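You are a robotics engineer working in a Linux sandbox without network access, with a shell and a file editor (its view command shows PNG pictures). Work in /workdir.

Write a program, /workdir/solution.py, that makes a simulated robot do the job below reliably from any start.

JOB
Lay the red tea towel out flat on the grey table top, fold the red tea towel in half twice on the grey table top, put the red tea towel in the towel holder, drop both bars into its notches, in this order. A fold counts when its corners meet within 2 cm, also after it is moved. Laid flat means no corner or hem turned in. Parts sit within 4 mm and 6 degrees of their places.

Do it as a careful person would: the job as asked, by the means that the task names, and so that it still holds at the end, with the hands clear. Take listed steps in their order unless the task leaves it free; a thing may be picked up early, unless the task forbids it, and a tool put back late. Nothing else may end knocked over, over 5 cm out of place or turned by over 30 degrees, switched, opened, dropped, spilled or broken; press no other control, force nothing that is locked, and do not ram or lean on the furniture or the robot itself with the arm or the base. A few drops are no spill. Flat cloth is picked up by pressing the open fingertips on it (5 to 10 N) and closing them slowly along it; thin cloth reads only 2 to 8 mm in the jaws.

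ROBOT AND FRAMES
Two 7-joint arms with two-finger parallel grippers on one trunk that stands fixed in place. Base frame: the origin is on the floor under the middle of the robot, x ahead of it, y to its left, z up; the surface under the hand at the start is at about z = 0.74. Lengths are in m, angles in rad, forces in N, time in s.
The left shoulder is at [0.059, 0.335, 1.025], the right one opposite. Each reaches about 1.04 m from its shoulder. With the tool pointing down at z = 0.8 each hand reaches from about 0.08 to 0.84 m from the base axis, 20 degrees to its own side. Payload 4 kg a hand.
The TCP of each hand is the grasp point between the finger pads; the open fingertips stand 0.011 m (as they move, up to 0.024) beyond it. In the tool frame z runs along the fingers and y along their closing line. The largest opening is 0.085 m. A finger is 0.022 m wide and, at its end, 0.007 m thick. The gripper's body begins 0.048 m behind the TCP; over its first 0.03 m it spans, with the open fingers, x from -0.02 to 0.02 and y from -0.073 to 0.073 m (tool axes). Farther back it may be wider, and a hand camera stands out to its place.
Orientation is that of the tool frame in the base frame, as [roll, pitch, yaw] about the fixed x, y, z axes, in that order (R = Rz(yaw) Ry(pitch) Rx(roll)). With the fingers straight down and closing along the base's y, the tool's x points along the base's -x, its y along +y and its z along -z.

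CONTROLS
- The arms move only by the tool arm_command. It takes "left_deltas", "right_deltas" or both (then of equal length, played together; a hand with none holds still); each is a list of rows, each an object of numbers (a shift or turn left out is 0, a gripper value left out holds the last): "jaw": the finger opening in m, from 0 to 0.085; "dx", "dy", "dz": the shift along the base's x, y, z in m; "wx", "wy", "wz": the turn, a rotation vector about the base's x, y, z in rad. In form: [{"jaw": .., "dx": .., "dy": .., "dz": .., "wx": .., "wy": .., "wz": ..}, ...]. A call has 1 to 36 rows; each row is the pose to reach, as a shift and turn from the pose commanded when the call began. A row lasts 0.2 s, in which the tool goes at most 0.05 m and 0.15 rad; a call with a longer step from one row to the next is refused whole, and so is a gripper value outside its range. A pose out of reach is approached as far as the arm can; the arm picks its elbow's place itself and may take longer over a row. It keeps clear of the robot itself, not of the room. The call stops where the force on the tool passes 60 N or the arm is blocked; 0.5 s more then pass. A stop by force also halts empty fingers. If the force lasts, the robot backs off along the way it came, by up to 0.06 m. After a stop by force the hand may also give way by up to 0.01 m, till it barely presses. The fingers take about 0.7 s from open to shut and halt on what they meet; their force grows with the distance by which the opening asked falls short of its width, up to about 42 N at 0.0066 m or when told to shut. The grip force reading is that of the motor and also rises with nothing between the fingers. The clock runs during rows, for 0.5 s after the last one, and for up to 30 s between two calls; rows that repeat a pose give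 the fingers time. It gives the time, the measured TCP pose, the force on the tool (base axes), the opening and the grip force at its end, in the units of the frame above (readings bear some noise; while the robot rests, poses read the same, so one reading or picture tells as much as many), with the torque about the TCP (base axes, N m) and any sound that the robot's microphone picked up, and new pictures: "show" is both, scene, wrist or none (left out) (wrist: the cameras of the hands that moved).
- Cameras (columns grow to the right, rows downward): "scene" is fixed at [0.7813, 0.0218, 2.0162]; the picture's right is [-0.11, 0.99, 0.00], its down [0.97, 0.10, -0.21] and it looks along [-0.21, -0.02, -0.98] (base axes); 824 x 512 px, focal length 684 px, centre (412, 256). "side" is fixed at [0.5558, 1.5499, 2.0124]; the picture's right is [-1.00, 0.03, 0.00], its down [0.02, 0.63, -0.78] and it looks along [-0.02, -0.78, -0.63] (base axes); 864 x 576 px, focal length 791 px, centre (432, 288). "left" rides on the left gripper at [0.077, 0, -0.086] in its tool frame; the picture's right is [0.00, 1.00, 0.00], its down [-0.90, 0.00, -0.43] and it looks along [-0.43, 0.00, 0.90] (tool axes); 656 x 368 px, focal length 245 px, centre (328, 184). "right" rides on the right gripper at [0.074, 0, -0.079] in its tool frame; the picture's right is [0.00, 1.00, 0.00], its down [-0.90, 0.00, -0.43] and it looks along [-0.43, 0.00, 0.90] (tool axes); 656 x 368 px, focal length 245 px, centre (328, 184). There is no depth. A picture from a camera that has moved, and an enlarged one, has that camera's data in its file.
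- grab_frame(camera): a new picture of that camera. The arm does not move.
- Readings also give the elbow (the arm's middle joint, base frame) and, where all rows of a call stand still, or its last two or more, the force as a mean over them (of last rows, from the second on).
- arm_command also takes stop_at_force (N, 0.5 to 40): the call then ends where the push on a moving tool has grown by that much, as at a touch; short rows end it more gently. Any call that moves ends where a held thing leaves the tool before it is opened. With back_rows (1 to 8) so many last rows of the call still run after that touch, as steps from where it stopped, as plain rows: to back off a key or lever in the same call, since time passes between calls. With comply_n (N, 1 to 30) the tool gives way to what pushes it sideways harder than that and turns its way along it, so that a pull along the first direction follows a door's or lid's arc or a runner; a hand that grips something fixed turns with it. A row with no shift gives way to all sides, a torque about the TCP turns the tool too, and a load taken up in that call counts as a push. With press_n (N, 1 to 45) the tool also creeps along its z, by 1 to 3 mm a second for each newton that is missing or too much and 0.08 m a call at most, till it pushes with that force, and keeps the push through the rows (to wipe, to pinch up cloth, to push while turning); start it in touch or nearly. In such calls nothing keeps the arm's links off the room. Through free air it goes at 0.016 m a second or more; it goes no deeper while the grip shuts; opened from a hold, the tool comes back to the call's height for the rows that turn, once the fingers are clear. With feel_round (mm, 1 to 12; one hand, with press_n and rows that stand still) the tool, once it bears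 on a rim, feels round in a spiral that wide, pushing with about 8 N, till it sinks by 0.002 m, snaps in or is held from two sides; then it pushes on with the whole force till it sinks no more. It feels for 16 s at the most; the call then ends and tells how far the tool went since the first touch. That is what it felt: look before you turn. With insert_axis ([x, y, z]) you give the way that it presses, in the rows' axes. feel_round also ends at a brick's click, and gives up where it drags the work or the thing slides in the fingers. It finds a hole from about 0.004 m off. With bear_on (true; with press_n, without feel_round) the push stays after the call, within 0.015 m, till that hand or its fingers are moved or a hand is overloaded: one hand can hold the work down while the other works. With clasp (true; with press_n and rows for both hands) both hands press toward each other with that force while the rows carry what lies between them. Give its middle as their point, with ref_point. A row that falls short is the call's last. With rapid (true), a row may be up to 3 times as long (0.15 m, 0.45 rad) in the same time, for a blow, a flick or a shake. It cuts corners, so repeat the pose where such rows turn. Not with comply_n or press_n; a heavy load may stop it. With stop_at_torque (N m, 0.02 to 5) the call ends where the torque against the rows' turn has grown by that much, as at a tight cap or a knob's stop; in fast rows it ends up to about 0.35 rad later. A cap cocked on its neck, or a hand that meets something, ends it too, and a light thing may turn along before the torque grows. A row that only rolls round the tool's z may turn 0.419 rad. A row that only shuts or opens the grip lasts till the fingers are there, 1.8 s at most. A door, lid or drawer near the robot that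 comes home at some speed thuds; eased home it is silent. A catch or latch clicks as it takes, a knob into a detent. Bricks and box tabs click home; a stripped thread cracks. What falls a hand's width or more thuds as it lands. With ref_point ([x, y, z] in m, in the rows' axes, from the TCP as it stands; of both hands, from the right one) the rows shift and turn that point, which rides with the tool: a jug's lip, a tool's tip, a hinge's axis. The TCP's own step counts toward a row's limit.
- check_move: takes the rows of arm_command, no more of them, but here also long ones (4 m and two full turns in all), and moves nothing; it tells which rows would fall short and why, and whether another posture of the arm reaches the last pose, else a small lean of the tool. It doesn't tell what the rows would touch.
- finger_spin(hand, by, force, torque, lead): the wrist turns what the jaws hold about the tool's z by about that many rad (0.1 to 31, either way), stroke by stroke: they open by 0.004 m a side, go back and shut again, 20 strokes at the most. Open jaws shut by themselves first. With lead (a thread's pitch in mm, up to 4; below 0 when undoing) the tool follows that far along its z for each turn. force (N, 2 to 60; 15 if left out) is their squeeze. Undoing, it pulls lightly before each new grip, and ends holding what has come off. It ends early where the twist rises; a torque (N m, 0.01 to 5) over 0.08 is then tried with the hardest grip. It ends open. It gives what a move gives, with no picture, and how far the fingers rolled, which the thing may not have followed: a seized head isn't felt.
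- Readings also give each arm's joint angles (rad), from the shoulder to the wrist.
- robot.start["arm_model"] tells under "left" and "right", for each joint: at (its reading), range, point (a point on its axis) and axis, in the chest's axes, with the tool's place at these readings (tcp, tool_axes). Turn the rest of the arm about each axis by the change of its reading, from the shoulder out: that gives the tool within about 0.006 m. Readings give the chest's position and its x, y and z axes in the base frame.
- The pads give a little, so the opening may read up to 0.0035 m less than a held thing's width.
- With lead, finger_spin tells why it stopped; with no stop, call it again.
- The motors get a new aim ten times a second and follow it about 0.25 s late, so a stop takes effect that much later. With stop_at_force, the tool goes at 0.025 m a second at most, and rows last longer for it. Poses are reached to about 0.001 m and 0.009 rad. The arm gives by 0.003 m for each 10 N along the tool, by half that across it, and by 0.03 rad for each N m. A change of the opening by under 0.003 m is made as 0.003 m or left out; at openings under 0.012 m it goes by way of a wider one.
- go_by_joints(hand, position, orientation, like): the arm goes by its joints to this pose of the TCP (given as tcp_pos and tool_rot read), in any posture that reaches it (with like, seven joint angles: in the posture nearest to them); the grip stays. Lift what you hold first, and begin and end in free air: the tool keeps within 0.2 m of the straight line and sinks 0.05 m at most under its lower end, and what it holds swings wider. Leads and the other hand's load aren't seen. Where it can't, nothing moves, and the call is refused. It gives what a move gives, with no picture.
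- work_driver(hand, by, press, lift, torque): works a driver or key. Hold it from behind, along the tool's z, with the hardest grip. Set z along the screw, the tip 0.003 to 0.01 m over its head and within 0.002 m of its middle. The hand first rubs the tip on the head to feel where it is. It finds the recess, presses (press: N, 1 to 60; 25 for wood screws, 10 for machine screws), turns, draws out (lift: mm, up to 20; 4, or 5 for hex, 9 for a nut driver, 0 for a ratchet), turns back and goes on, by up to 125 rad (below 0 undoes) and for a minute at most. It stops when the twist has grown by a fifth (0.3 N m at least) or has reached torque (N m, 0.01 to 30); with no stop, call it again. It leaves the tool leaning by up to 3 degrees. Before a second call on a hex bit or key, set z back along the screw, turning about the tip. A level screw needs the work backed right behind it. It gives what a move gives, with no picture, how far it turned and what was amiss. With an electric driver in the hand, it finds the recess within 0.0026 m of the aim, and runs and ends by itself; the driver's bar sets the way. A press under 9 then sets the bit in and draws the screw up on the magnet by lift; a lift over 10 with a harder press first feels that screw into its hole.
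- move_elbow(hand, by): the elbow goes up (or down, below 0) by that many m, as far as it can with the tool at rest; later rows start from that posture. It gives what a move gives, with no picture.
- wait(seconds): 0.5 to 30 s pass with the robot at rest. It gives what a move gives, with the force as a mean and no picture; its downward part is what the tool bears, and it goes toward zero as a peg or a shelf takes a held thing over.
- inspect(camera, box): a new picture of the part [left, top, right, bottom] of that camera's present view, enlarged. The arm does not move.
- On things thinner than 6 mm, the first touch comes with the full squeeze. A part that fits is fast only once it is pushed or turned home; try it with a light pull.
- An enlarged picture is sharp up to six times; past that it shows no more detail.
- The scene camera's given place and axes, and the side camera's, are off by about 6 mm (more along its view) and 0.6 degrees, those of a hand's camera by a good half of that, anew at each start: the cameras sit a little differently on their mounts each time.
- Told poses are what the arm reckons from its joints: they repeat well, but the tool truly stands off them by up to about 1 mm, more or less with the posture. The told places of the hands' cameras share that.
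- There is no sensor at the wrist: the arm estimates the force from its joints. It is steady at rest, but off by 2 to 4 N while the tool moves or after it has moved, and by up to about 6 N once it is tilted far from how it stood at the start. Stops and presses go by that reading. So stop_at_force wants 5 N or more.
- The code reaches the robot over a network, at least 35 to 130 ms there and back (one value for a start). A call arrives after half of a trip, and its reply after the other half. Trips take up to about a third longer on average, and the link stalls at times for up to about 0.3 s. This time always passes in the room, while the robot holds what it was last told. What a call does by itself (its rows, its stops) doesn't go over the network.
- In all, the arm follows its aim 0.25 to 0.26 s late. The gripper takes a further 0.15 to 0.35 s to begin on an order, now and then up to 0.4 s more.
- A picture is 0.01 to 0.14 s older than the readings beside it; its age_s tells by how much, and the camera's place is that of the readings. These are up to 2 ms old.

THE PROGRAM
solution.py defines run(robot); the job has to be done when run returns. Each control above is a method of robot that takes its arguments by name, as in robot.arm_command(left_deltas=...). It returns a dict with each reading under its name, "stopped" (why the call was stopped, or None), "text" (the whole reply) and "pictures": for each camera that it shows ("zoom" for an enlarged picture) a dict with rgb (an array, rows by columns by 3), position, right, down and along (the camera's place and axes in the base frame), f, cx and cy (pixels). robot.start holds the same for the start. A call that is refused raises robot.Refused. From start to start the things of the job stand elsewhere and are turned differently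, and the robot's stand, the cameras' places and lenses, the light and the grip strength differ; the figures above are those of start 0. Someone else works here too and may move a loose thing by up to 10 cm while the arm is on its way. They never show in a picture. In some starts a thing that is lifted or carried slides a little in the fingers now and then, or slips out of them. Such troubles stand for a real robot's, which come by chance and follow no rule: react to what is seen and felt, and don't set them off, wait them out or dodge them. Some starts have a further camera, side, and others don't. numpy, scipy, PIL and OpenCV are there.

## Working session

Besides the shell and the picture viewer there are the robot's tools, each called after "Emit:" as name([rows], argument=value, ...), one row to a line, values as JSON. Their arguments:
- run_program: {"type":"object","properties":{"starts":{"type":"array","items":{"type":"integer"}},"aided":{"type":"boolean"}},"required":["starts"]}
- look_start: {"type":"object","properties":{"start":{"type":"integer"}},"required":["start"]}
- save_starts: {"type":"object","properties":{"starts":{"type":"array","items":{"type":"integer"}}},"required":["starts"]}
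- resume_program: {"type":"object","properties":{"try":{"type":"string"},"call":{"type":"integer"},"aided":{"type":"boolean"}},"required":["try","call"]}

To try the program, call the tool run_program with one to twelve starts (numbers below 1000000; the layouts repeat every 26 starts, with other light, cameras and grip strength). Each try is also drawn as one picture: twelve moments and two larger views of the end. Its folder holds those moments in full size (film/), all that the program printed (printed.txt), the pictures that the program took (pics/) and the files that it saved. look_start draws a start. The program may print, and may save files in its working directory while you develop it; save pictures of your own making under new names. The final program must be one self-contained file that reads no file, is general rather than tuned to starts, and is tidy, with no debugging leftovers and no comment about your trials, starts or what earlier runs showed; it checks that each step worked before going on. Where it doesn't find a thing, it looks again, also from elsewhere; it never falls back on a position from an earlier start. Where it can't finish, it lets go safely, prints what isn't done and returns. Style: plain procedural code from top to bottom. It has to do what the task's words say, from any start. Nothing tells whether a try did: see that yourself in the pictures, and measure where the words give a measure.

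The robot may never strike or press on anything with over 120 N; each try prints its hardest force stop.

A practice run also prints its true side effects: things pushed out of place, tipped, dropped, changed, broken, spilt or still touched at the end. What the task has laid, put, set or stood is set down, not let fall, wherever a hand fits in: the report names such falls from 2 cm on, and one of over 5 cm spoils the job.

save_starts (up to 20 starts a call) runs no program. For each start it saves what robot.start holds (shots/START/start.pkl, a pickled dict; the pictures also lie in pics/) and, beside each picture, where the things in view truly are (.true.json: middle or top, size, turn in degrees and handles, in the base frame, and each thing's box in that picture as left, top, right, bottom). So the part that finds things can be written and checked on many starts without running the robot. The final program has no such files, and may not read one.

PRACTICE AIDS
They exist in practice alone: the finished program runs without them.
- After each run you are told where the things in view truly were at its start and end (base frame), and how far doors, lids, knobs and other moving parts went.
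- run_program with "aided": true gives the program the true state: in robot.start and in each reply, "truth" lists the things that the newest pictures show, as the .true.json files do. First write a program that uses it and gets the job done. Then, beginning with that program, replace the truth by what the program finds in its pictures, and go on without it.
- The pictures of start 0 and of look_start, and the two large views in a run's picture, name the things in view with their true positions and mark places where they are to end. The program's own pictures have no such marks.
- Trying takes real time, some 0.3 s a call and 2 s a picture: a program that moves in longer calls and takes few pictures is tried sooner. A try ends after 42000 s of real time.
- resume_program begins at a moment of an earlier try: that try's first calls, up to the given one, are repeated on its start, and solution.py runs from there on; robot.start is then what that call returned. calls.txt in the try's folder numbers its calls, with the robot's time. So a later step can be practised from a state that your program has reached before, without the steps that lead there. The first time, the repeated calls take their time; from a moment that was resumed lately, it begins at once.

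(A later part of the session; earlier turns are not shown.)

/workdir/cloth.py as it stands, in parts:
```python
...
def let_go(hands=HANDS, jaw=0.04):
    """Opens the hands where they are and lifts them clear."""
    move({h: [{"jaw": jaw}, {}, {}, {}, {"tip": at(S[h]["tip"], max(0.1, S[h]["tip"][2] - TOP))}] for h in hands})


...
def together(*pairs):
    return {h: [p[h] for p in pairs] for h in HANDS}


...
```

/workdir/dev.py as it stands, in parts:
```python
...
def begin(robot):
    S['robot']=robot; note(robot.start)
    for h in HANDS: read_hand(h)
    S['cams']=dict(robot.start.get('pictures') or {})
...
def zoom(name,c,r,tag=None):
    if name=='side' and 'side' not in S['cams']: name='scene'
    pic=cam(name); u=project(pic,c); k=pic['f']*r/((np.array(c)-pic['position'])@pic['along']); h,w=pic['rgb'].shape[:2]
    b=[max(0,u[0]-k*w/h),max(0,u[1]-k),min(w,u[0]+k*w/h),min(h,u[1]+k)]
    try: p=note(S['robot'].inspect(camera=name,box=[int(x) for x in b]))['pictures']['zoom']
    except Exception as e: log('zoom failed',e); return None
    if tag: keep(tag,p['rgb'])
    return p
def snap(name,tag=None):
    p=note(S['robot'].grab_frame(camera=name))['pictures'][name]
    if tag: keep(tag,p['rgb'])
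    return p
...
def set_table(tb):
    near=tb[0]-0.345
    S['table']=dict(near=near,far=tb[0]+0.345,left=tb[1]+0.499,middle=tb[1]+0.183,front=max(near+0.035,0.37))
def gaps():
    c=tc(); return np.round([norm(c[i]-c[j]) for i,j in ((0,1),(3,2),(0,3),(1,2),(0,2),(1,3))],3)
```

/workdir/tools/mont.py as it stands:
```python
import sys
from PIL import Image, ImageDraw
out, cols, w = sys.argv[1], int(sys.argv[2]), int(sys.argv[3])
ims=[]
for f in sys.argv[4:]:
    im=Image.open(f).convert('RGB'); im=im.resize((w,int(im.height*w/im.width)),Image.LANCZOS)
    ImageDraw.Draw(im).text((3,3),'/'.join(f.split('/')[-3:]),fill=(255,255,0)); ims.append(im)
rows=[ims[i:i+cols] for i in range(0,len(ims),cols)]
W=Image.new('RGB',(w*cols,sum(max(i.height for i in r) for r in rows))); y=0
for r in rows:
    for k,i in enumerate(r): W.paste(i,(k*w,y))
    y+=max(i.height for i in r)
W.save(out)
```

View /tmp/m.jpg

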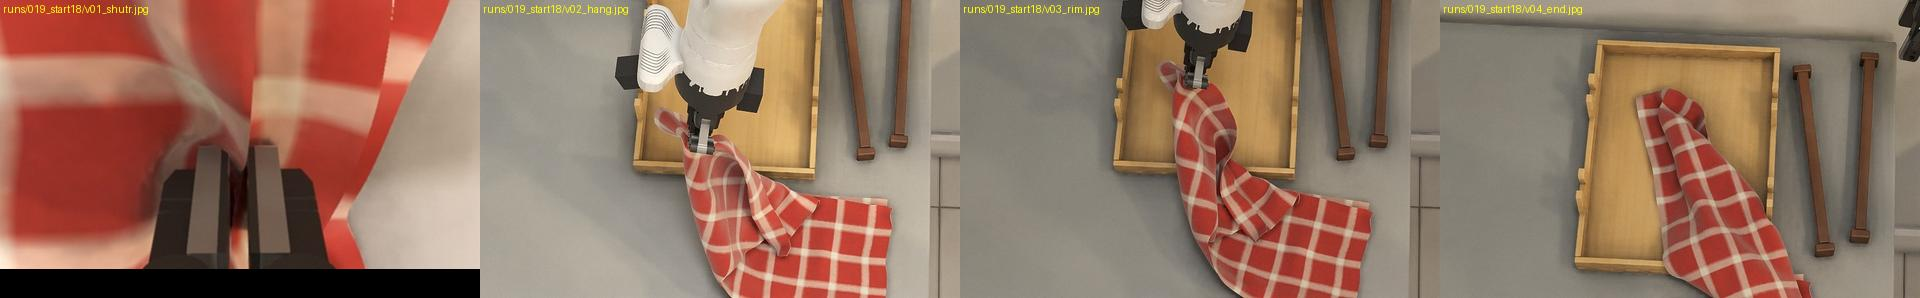

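```bash
cd /workdir
grep -n "196.8" runs/017_start18/calls.txt
cat >> fold.py <<'E'


def line_goals(xy, height, course, span, lean=0.2):
    """Goals for two hands that hold a short edge across the course on which they go."""
    left = across(along(course))
    return {h: {"tip": at(xy + SIDE[h] * left * span / 2, height), "lean": -SIDE[h] * left * lean, "yaw": S[h]["yaw"] + course} for h in HANDS}


def draw_round(span, y):
    near = S["table"]["near"]
    move(together(*(line_goals(np.array([near - 0.035, y]), z, 0.0, span) for z in (0.29, 0.17))), speed=0.18); st("over")
    radius = 0.165
    legs = [line_goals(np.array([near + 0.04, y]), 0.14, 0.0, span)]
    for course in np.linspace(0.0, -math.pi / 2, 7):
        legs.append(line_goals(np.array([near + 0.12, y - radius]) + radius * across(along(course)), P["turnh"], course, span))
    for s, z in ((0.06, 0.07), (0.13, 0.02), (0.15, 0.011)):
        legs.append(line_goals(np.array([near + 0.12 + radius, y - radius - s]), z, -math.pi / 2, span))
    move(together(*legs[:8]), speed=0.13); st("turned"); snap("scene", "turned")
    move(together(*legs[8:]), speed=0.13); st("laid")
E
cat > solution.py <<'E'
for f in ('core','cloth','fold','dev'): exec(open(f'/workdir/{f}.py').read())
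def run(robot):
    begin(robot); set_table([0.778,0.026]); P['jaws']=1; P['turnh']=0.13
    for h in HANDS: S[h]['jaw']=0.0
    draw_round(0.121,0.27)
    let_go(jaw=0.03)
    move({'left':{'tip':at([0.5,0.35],0.25),'lean':(0,0)},'right':{'tip':at([0.5,-0.2],0.2),'lean':(0,0)}}); zoom('scene',[0.72,0.08,0.74],0.2,'end'); st('end'); log(gaps())
E
```

```text
66:66 196.8 s arm_command
```

Emit:
resume_program(try="017_start18", call=66, aided=true)

```text
start 18: the program crashed; ended at 209 s after 4 calls; force stops 1, the hardest at 60 N; side effects: red towel is still touched; picture: runs/020_start18/film.png
truly, at the start (base frame, m): red tea towel middle [0.668, 0.224, 0.764], its own corners [[0.637, 0.311, 0.741], [0.563, 0.198, 0.741], [0.614, 0.089, 0.749], [0.753, 0.318, 0.746]], 20% lying open; grey table top top [0.778, 0.026, 0.74], turned -90.0 degrees; towel holder top [0.718, -0.274, 0.748], turned -90.0 degrees; dark wooden bar middle [0.472, -0.304, 0.751], turned 178.0 degrees; dark wooden bar middle [0.541, -0.281, 0.751], turned -172.0 degrees
truly, at the end (base frame, m): red tea towel middle [0.713, 0.046, 0.745], its own corners [[0.64, 0.164, 0.741], [0.652, 0.171, 0.741], [0.644, 0.171, 0.742], [0.648, 0.164, 0.764]], 24% lying open; grey table top top [0.778, 0.026, 0.74], turned -90.0 degrees; towel holder top [0.718, -0.274, 0.748], turned -90.0 degrees; dark wooden bar middle [0.472, -0.304, 0.751], turned 178.0 degrees; dark wooden bar middle [0.541, -0.281, 0.751], turned -172.0 degrees; towel holder middle [0.718, -0.274, 0.77], turned -90.0 degrees
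Traceback (most recent call last):
  File "solution.py", line 5, in run
    draw_round(0.121,0.27)
    ~~~~~~~~~~^^^^^^^^^^^^
  File "<string>", line 122, in draw_round
  File "<string>", line 223, in move
  File "<string>", line 185, in play
<run_path>.Retry: stopped in row 9 (left hand): the force on the tool passed its limit at 60 N (the readings are from after the stop) (hand on the other arm); the commanded pose is now the measured one
```

```bash
cd /workdir; d=$(ls -d runs/* | tail -1); echo $d; cut -c1-200 $d/log.txt; tail -3 $d/calls.txt; python3 tools/mont.py /tmp/m.jpg 2 700 $d/v*.jpg
```

```text
runs/020_start18
[over] t=199.8 real=175 l:[0.398, 0.331, 0.909] y270 w=0.0031 F=[2.3, -0.4, -1.2] r:[0.397, 0.21, 0.91] y270 w=0.0027 F=[-0.7, -0.4, -0.9]
       [[0.404, 0.172, 0.684], [0.389, 0.186, 0.677], [0.391, 0.18, 0.676], [0.362, 0.179, 0.689]] 0.05 0.927 
   off right 0.0097 None []
[turned] t=205.9 real=239 l:[0.779, 0.108, 0.868] y180 w=0.0031 F=[9.0, -0.5, -4.1] r:[0.657, 0.109, 0.879] y180 w=0.0027 F=[-11.0, 0.7, 6.0]
       [[0.598, 0.214, 0.741], [0.607, 0.225, 0.741], [0.6, 0.222, 0.742], [0.606, 0.216, 0.764]] 0.16 0.893 
   off left 0.0186 stopped in row 9 (left hand): the force on the tool passed its limit at 60 N (the readings are from after the stop) (hand on the other arm); the commanded pose is now the measured o
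   off right 0.0122 stopped in row 9 (left hand): the force on the tool passed its limit at 60 N (the readings are from after the stop) (hand on the other arm); the commanded pose is now the measured 
68 205.9 s arm_command
69 206.0 s grab_frame
70 208.9 s arm_command
```

View /tmp/m.jpg

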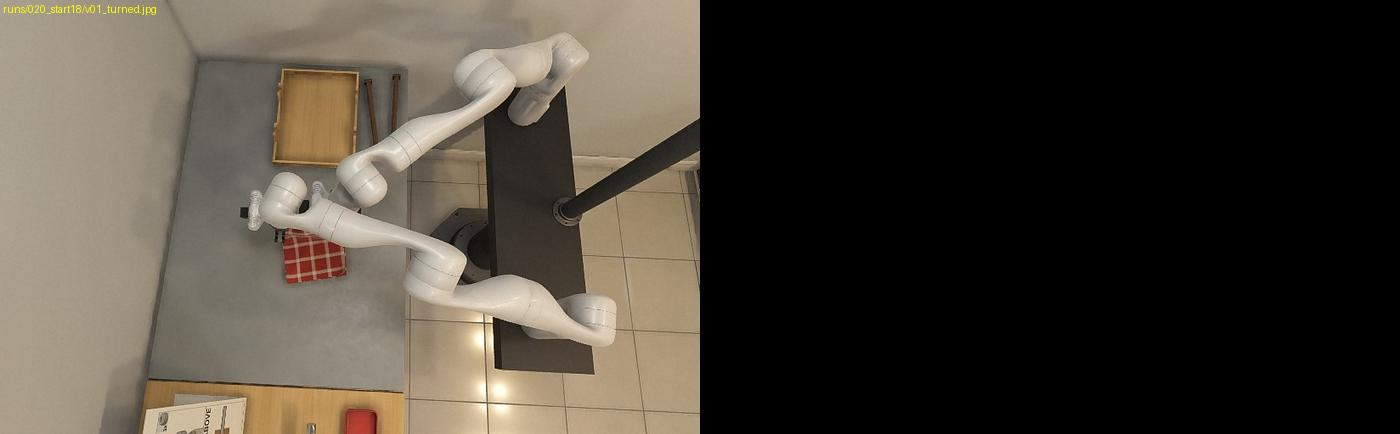

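```bash
cd /workdir
python3 - <<'E'
import json,numpy as np,cv2,glob,pickle
exec(open('core.py').read())
ims=[]
for s in (0,1,2,3,4,5,6,7,8):
    st=pickle.load(open(f'shots/{s}/start.pkl','rb'))
    if 'side' not in st['pictures']: continue
    pic=st['pictures']['side']; pic={k:np.array(v) if isinstance(v,list) else v for k,v in pic.items()}
    h='left'; tcp=np.array(st[h+'_tcp_pos']); R=Rotation.from_euler('xyz',st[h+'_tool_rot']).as_matrix()
    c=project(pic,tcp-0.14*R[:,2]); k=5; r=70
    M=np.array([[k,0,k*(r-c[0])],[0,k,k*(r-c[1])]]); im=cv2.warpAffine(np.ascontiguousarray(pic['rgb']),M,(2*r*k,2*r*k),flags=cv2.INTER_CUBIC)
    for z in np.arange(0,-0.36,-0.05):
        for x in np.arange(-0.1,0.11,0.05):
            p=M@np.r_[project(pic,tcp+R@[x,0,z])-0.5,1]; cv2.circle(im,tuple(np.int32(p)),2,(0,255,0),-1)
    ims.append(im)
    if len(ims)==2: break
cv2.imwrite('/tmp/m.jpg',np.hstack(ims+[cv2.resize(cv2.imread('runs/017_start18/v07_end.jpg')[...,::-1],(700,700))][:0])[...,::-1])
print(st['arm_model']['right'])
E
```

```text
{'at': [-0.94056, 0.43581, 0.49532, 1.41267, -0.20752, 1.34513, -1.69803], 'range': [[-3.05433, 3.05433], [-2.19911, 2.19911], [-3.05433, 3.05433], [0.03491, 2.53073], [-3.05433, 3.05433], [-2.04204, 2.04204], [-3.05433, 3.05433]], 'point': [[0.06, -0.33, -0.1284], [0.0557, -0.3332, 0.0], [0.1029, -0.4087, 0.1907], [0.1613, -0.4793, 0.3801], [0.1934, -0.6797, 0.3322], [0.2067, -0.7821, 0.3084], [0.2069, -0.782, 0.141]], 'axis': [[0.0, 0.0, 1.0], [0.8079, 0.5894, 0.0], [-0.2488, 0.341, -0.9065], [0.9647, 0.1704, -0.2007], [-0.1241, 0.9666, 0.2241], [0.9919, 0.1274, 0.0001], [-0.0001, -0.0003, 1.0]], 'slides': [False, False, False, False, False, False, False], 'tcp': [0.2069, -0.782, -0.0011], 'tool_axes': [[-1.0, -0.0005, -0.0001], [-0.0005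, 1.0, 0.0003], [0.0001, 0.0003, -1.0]]}
```

View /tmp/m.jpg

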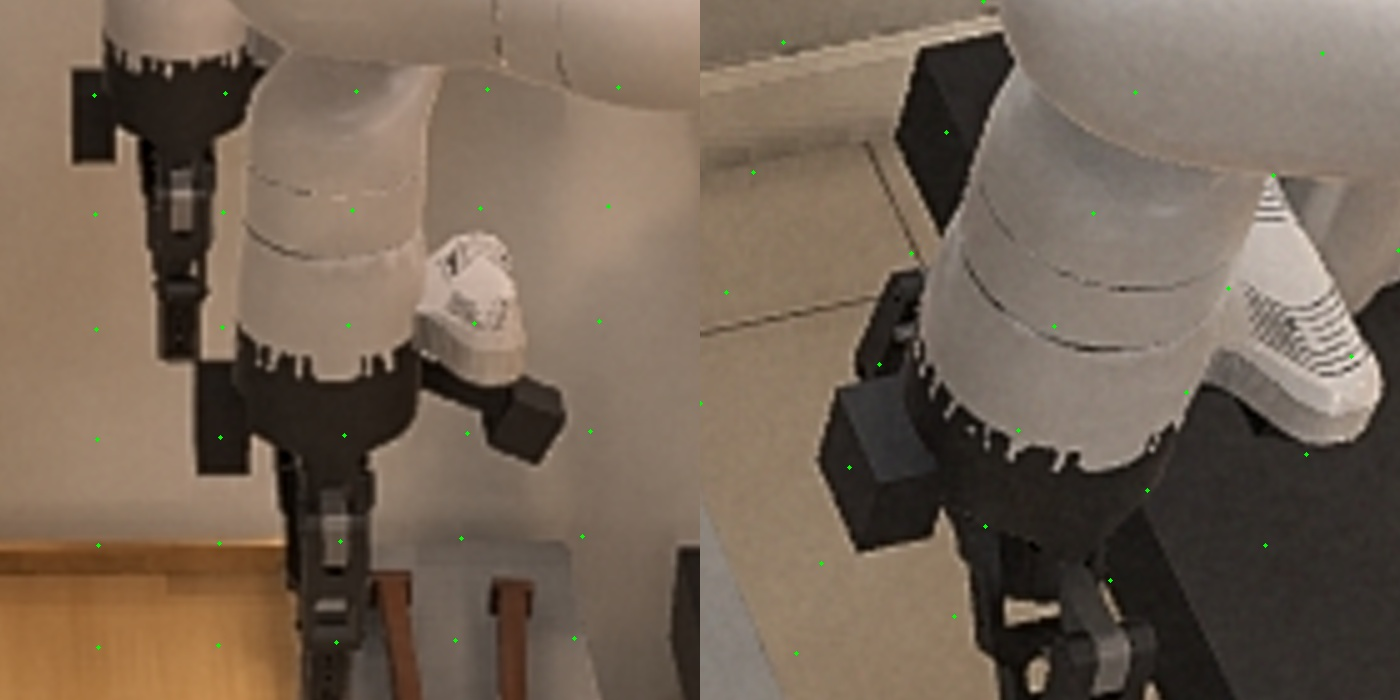

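```bash
cd /workdir; ls; wc -l *.py
```

```text
cloth.py
core.py
dev.py
fold.py
pics
runs
shots
solution.py
start0
tools
  263 cloth.py
  366 core.py
   58 dev.py
  122 fold.py
    7 solution.py
  816 total
```

```bash
cd /workdir; cat core.py
```

```text
import math

import cv2
import numpy as np
from scipy import ndimage
from scipy.spatial.transform import Rotation

HANDS = ("left", "right")
OTHER = {"left": "right", "right": "left"}
SIDE = {"left": 1.0, "right": -1.0}
SHOULDER = {"left": np.array([0.06, 0.333, 1.025]), "right": np.array([0.06, -0.333, 1.025])}
UPPER_ARM, FOREARM, WRIST_TO_TIP, TCP_TO_TIP = 0.4208, 0.3143, 0.3335, 0.024
DOWN = np.diag([-1.0, 1.0, -1.0])
UP = np.array([0.0, 0.0, 1.0])
TOP = 0.74
LONG, SHORT = 0.50, 0.34
S = {}


class Trouble(Exception):
    """The job cannot go on."""


class Retry(Exception):
    """A step went wrong and has to begin again with a new look."""


# ---------------------------------------------------------------- geometry

def norm(v):
    return float(np.linalg.norm(v))


def unit(v):
    v = np.asarray(v, float)
    return v / (norm(v) + 1e-12)


def along(angle):
    return np.array([np.cos(angle), np.sin(angle)])


def heading(v):
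    return math.atan2(v[1], v[0])


def across(v):
    return np.array([-v[1], v[0]])


def wrap(angle, period=2 * math.pi):
    return (angle + period / 2) % period - period / 2


def at(xy, height):
    """The point that lies so high over the table top."""
    return np.array([xy[0], xy[1], TOP + height])


def turn(vector):
    return Rotation.from_rotvec(vector).as_matrix()


def turn_vector(matrix):
    return Rotation.from_matrix(matrix).as_rotvec()


def tool_axes(yaw, lean):
    """Fingers down, turned by yaw (0: camera toward the robot), then leant so that they point along lean."""
    return turn([lean[1], -lean[0], 0.0]) @ turn([0.0, 0.0, yaw]) @ DOWN


# ---------------------------------------------------------------- reach

def posture(hand, tip, axes):
    """Shoulder-to-wrist distance, wrist bend and wrist roll, with the elbow up."""
    z = axes[:, 2]
    wrist = tip - WRIST_TO_TIP * z - SHOULDER[hand]
    span = norm(wrist)
    rise = math.acos(np.clip((UPPER_ARM ** 2 + span ** 2 - FOREARM ** 2) / (2 * UPPER_ARM * span), -1, 1))
    out = wrist / span
    elbow = UPPER_ARM * (math.cos(rise) * out + math.sin(rise) * unit(UP - out[2] * out))
    forearm = unit(wrist - elbow)
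    front = unit(forearm - (forearm @ z) * z)
    return span, math.acos(np.clip(forearm @ z, -1, 1)), math.atan2(np.cross(axes[:, 0], front) @ z, front @ axes[:, 0])


def reach_lean(hand, tip, lean=(0.0, 0.0), way=None, most=1.6):
    """The lean nearest to the wished one, changed along way, with which the arm reaches tip; None if none does."""
    outward = unit((tip - SHOULDER[hand])[:2])
    way = outward if way is None else way * np.sign(way @ outward + 1e-9)
    lean = np.asarray(lean, float)
    sign = -1.0 if posture(hand, tip, tool_axes(0.0, lean))[0] < 0.275 else 1.0
    for extra in np.arange(0.0, most, 0.02):
        span, bend, _ = posture(hand, tip, tool_axes(0.0, lean + sign * extra * way))
        if 0.275 <= span <= 0.712 and bend <= 1.9:
            return lean + sign * extra * way
    return None


def yaw_room(hand, tip, yaw):
    """How far the last joint stays from its ends."""
    return math.pi - abs(yaw - heading(tip - SHOULDER[hand]) - math.pi)


def pick_yaw(hand, tip, closing, near=None, then=()):
    """A yaw that shuts the fingers along closing and leaves room for the later (tip, turn) pairs."""
    near = S[hand]["yaw"] if near is None else near
    first = wrap(heading(closing) - math.pi / 2, math.pi)

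    def cost(yaw):
        room = min([yaw_room(hand, tip, yaw)] + [yaw_room(hand, p, yaw + by) for p, by in then])
        return abs(yaw - near) + 40 * max(0.0, 0.3 - room)

    return min((first + k * math.pi for k in range(-1, 4)), key=cost)


# ---------------------------------------------------------------- moving

def note(reply):
    if "left_tcp_pos" in reply:
        S["now"] = reply
    for name, pic in (reply.get("pictures") or {}).items():
        pic["wrist"] = name in HANDS
    if "truth" in reply:
        S["truth"] = reply["truth"]
    return reply


def tool_pose(hand):
    now = S["now"]
    return np.array(now[hand + "_tcp_pos"], float), Rotation.from_euler("xyz", now[hand + "_tool_rot"]).as_matrix()


def tip_of(hand):
    tcp, axes = tool_pose(hand)
    return tcp + TCP_TO_TIP * axes[:, 2]


def width(hand):
    return S["now"][hand + "_width"]


def force(hand):
    return np.array(S["now"][hand + "_contact_force"])


def read_hand(hand):
    """Takes the hand's place, yaw and lean from the readings; the yaw's winding comes from the last joint."""
    axes = tool_pose(hand)[1]
    lean = unit(axes[:2, 2]) * math.acos(np.clip(-axes[2, 2], -1, 1))
    yaw = heading(tool_axes(0.0, lean).T @ axes[:, 1] * [-1, 1, 1]) - math.pi / 2
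    about = heading(tip_of(hand) - SHOULDER[hand]) + math.pi - SIDE[hand] * S["now"][hand + "_joint angles"][6]
    about = S[hand]["yaw"] if hand in S else about
    S[hand] = {"tip": tip_of(hand), "yaw": about + wrap(yaw - about), "lean": lean, "jaw": S.get(hand, {}).get("jaw")}


def play(paths, **options):
    """Plays lists of hand states, one for each row, in as many calls as it takes."""
    count = len(next(iter(paths.values())))
    size = math.ceil(count / math.ceil(count / 36))
    for first in range(0, count, size):
        rows = {}
        for hand, path in paths.items():
            tcp, axes = tool_pose(hand)
            rows[hand + "_deltas"] = []
            for state in path[first:first + size]:
                aim = tool_axes(state["yaw"], state["lean"])
                step = np.r_[state["tip"] - TCP_TO_TIP * aim[:, 2] - tcp, turn_vector(aim @ axes.T)]
                row = dict(zip(("dx", "dy", "dz", "wx", "wy", "wz"), map(float, step)))
                if state["jaw"] is not None:
                    row["jaw"] = float(state["jaw"])
                rows[hand + "_deltas"].append(row)
        last = first + size >= count
        reply = note(S["robot"].arm_command(**rows, **{k: v for k, v in options.items() if last or k != "show"}))
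        for hand, path in paths.items():
            S[hand] = dict(path[min(first + size, count) - 1])
            miss = norm(tip_of(hand) - S[hand]["tip"])
            if miss > 0.008 or reply["stopped"]:
                log("   off", hand, round(miss, 4), reply["stopped"], [x for x in reply["text"].split("\n") if "short" in x])
            read_hand(hand)
        if reply["stopped"] and "stop_at_force" in options and "left the tool" not in reply["stopped"]:
            break
        if reply["stopped"]:
            raise Retry(reply["stopped"])
    return reply


def between(hand, a, b, part):
    state = {k: a[k] + (b[k] - a[k]) * part for k in ("tip", "yaw", "lean")}
    lean = reach_lean(hand, state["tip"], state["lean"])
    state["lean"] = state["lean"] if lean is None else lean
    state["jaw"] = b["jaw"]
    return state


def row_load(a, b, speed):
    """The step from one hand state to the next, as a part of what one row may hold."""
    ra, rb = tool_axes(a["yaw"], a["lean"]), tool_axes(b["yaw"], b["lean"])
    shift = norm(b["tip"] - a["tip"] - TCP_TO_TIP * (rb[:, 2] - ra[:, 2]))
    return max(shift / (0.2 * speed), norm(turn_vector(rb @ ra.T)) / 0.14)


def move(goals, speed=0.23, hold=0, **options):
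    """Moves the hands together through their lists of goals (tip, yaw, lean, jaw; what is left out stays)."""
    goals = {h: g if isinstance(g, list) else [g] for h, g in goals.items()}
    ends = {h: dict(S[h]) for h in goals}
    paths = {h: [dict(S[h])] for h in goals}
    for leg in range(max(len(g) for g in goals.values())):
        starts = ends
        ends = {h: {**starts[h], **(g[leg] if leg < len(g) else {})} for h, g in goals.items()}
        for end in ends.values():
            end["tip"], end["lean"] = np.asarray(end["tip"], float), np.asarray(end["lean"], float)
        parts = np.linspace(0.0, 1.0, 13)
        fine = {h: [paths[h][-1]] + [between(h, starts[h], ends[h], p) for p in parts[1:]] for h in goals}
        loads = np.max([[row_load(a, b, speed) for a, b in zip(f, f[1:])] for f in fine.values()], axis=0)
        total = np.r_[0.0, np.cumsum(loads + 1e-6)]
        for place in np.interp(np.linspace(0.0, total[-1], math.ceil(total[-1]) + 1)[1:], total, range(13)):
            i = min(int(place), 11)
            for h, f in fine.items():
                state = {k: f[i][k] + (f[i + 1][k] - f[i][k]) * (place - i) for k in ("tip", "yaw", "lean")}
                paths[h].append({**state, "jaw": ends[h]["jaw"]})
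    return play({h: p[1:] + [p[-1]] * hold for h, p in paths.items()}, **options)


# ---------------------------------------------------------------- seeing

def project(pic, points):
    d = np.asarray(points, float) - pic["position"]
    depth = np.maximum(d @ pic["along"], 1e-6)
    return np.stack([pic["cx"] + pic["f"] * (d @ pic["right"]) / depth, pic["cy"] + pic["f"] * (d @ pic["down"]) / depth], -1)


def on_plane(pic, pixels, z):
    px = np.asarray(pixels, float)
    ray = pic["along"] + ((px[..., :1] - pic["cx"]) * pic["right"] + (px[..., 1:] - pic["cy"]) * pic["down"]) / pic["f"]
    return pic["position"] + ray * (z - pic["position"][2]) / ray[..., 2:]


def disc(radius):
    return cv2.getStructuringElement(cv2.MORPH_ELLIPSE, (2 * radius + 1, 2 * radius + 1))


def from_above(pic, low, high, height, cell):
    """The picture redrawn on a level plane (rows along x, columns along y), and where it has something to show."""
    x, y = np.meshgrid(np.arange(low[0], high[0], cell), np.arange(low[1], high[1], cell), indexing="ij")
    px = (project(pic, np.stack([x, y, np.full_like(x, TOP + height)], -1)) - 0.5).astype(np.float32)
    rows, cols = pic["rgb"].shape[:2]
    shown = (px[..., 0] > 0) & (px[..., 0] < cols - 1) & (px[..., 1] > 0) & (px[..., 1] < rows - 1)
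    if pic.get("wrist"):
        u, v = (px[..., 0] - pic["cx"]) / pic["f"], (px[..., 1] - pic["cy"]) / pic["f"]
        shown &= (v < 0.07) | (np.abs(u) > 0.45 + 1.3 * (v - 0.07))
    return cv2.remap(np.ascontiguousarray(pic["rgb"]), px[..., 0], px[..., 1], cv2.INTER_LINEAR).astype(np.float32), shown


def tints(rgb, shown):
    """Redness, yellowness and brightness as logarithms, each against the grey of the table."""
    r, g, b = np.moveaxis(np.log(rgb + 6.0), -1, 0)
    red, yellow, light = r - g, g - b, g
    grey = shown & (red < 0.24) & (yellow < 0.3) & (light > np.percentile(light[shown], 90) - 0.7)
    if grey.sum() < 50:
        grey = shown
    return [c - np.median(c[grey]) for c in (red, yellow, light)]


def cloth_view(pics, low, high, height=0.002, cell=0.001):
    """The towel seen from above in one or more pictures: its mask, its outline, and where nothing is known."""
    best = None
    for pic in pics:
        rgb, shown = from_above(pic, low, high, height, cell)
        if shown.sum() < 500:
            continue
        red, yellow, light = tints(cv2.GaussianBlur(rgb, (0, 0), 0.8), shown)
        dark = ((light < -0.8) & (red < 0.25)).astype(np.uint8)
        dark = cv2.dilate(cv2.morphologyEx(dark, cv2.MORPH_OPEN, disc(9)), disc(5))
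        x, y = np.ogrid[low[0]:high[0]:cell, low[1]:high[1]:cell]
        range_ = np.sqrt((x - pic["position"][0]) ** 2 + (y - pic["position"][1]) ** 2 + (pic["position"][2] - TOP) ** 2)
        layer = np.dstack([np.where(shown & (dark == 0), 1.0 / range_, 0.0), red, yellow, light, rgb])
        best = layer if best is None else np.where(layer[..., :1] > best[..., :1], layer, best)
    if best is None:
        return None
    known, red, yellow, light = best[..., 0] > 0, best[..., 1], best[..., 2], best[..., 3]
    strong = (known & (red > 0.5) & (yellow < 0.3 * red)).astype(np.uint8)
    strong = cv2.morphologyEx(strong, cv2.MORPH_OPEN, disc(2))
    pale = known & (red > 0.085) & (yellow < 0.6 * red + 0.06) & (cv2.dilate(strong, disc(13)) > 0)
    mask = cv2.morphologyEx(((strong > 0) | pale).astype(np.uint8), cv2.MORPH_OPEN, disc(1))
    mask = cv2.morphologyEx(mask, cv2.MORPH_CLOSE, disc(6))
    contours = cv2.findContours(mask, cv2.RETR_EXTERNAL, cv2.CHAIN_APPROX_NONE)[0]
    contour = max(contours, key=cv2.contourArea, default=None)
    if contour is None or cv2.contourArea(contour) * cell ** 2 < 0.0006:
        return None
    mask = cv2.drawContours(np.zeros_like(mask), [contour], -1, 1, -1)
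    cells = contour[:, 0, ::-1]
    edge = cv2.erode(np.pad(known, 1).astype(np.uint8), disc(5))[1:-1, 1:-1][cells[:, 0], cells[:, 1]] > 0
    ring = ndimage.gaussian_filter1d(cells * cell + low, 1.5, axis=0, mode="wrap")
    run = np.r_[0.0, np.cumsum(np.linalg.norm(np.diff(ring, axis=0), axis=1))]
    even = np.arange(0.0, run[-1], 0.001)
    outline = np.stack([np.interp(even, run, ring[:, k]) for k in (0, 1)], -1)
    free = np.interp(even, run, edge.astype(float)) > 0.99
    if np.sum(outline[:, 0] * np.roll(outline[:, 1], -1) - outline[:, 1] * np.roll(outline[:, 0], -1)) < 0:
        outline, free = outline[::-1], free[::-1]
    return {"mask": mask, "known": known, "outline": outline, "free": free, "low": np.array(low), "cell": cell, "rgb": best[..., 4:],
            "red": red, "area": mask.sum() * cell ** 2, "middle": np.array(ndimage.center_of_mass(mask)) * cell + low}


def fit_line(points):
    """A point, the direction from the first point to the last, and the scatter about the line."""
    middle = points.mean(0)
    way = np.linalg.svd(points - middle, full_matrices=False)[2][0]
    way = way * np.sign(way @ (points[-1] - points[0]) + 1e-12)
    return middle, way, float(np.std((points - middle) @ across(way)))


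def crossing(p, u, q, v):
    return p + u * ((q - p) @ across(v)) / (u @ across(v) + 1e-12)


def straight_run(view, index, step):
    """How many outline points on from index, in the sense of step, stay on one straight line."""
    line = view["outline"]
    points = line[(index + step * np.arange(8, min(640, len(line) // 2))) % len(line)]
    run = 0
    for n in range(12, len(points), 4):
        chord = unit(points[n] - points[0])
        if np.abs((points[:n] - points[0]) @ across(chord)).max() > 0.003 + 0.000018 * n:
            break
        run = n
    return run + 8


def weave_match(view, xy, way, radius=0.033):
    """How the checks round xy run: the size of the number tells how plainly, its real part how well along and across way."""
    i, j = np.round((xy - view["low"]) / view["cell"]).astype(int)
    r = int(radius / view["cell"])
    box = np.s_[max(i - r, 0):max(i + r, 2), max(j - r, 0):max(j + r, 2)]
    inside = cv2.erode(view["mask"] & view["known"], disc(3))[box]
    if inside.sum() < 200:
        return 0j
    dx, dy = np.gradient(cv2.GaussianBlur(view["red"][box], (0, 0), 1.5))
    weight = (dx ** 2 + dy ** 2) * inside
    return np.sum(weight * np.exp(4j * (np.arctan2(dy, dx) - heading(way)))) / (weight.sum() + 1e-9)


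def find_tips(view):
    """The pointed places of the outline, each with its two edges and whether it is a flat corner of the towel."""
    line, count = view["outline"], len(view["outline"])
    ahead, behind = np.roll(line, -22, 0) - line, line - np.roll(line, 22, 0)
    bend = np.arctan2(behind[:, 0] * ahead[:, 1] - behind[:, 1] * ahead[:, 0], np.sum(ahead * behind, 1))
    tips = []
    for i in np.flatnonzero((bend > 0.7) & (bend == ndimage.maximum_filter1d(bend, 41, mode="wrap"))):
        if not view["free"][(i + np.arange(-20, 21)) % count].all():
            continue
        runs = [straight_run(view, i, s) for s in (1, -1)]
        (p, u, su), (q, v, sv) = (fit_line(line[(i + s * np.arange(8, np.clip(n - 10, 35, 70))) % count]) for s, n in zip((1, -1), runs))
        angle = math.acos(np.clip(u @ v, -1, 1))
        point = crossing(p, u, q, v) if 0.9 < angle < 2.3 else line[i]
        blunt = float(np.min(np.linalg.norm(line - point, axis=1)))
        point = point if blunt < 0.012 else line[i]
        inward = unit(unit(p - line[i]) + unit(q - line[i]))
        weave = weave_match(view, point + 0.05 * inward, along(heading(inward) + math.pi / 4))
        around = point + 0.08 * along(np.linspace(0.0, 2 * math.pi, 72, endpoint=False)).T
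        bulk = 4 * np.mean(ndimage.map_coordinates(view["mask"], ((around - view["low"]) / view["cell"]).T, order=0))
        tips.append({"point": point, "inward": inward, "edges": (u, v), "angle": angle, "blunt": blunt, "weave": weave.real, "plain": abs(weave), "bulk": bulk,
                     "runs": [n * 0.001 for n in runs], "ends": [line[(i + s * n) % count] for s, n in zip((1, -1), runs)],
                     "clean": abs(angle - math.pi / 2) < 0.22 and blunt < 0.008 and min(runs) > 55 and weave.real > 0.45})
    return tips
```

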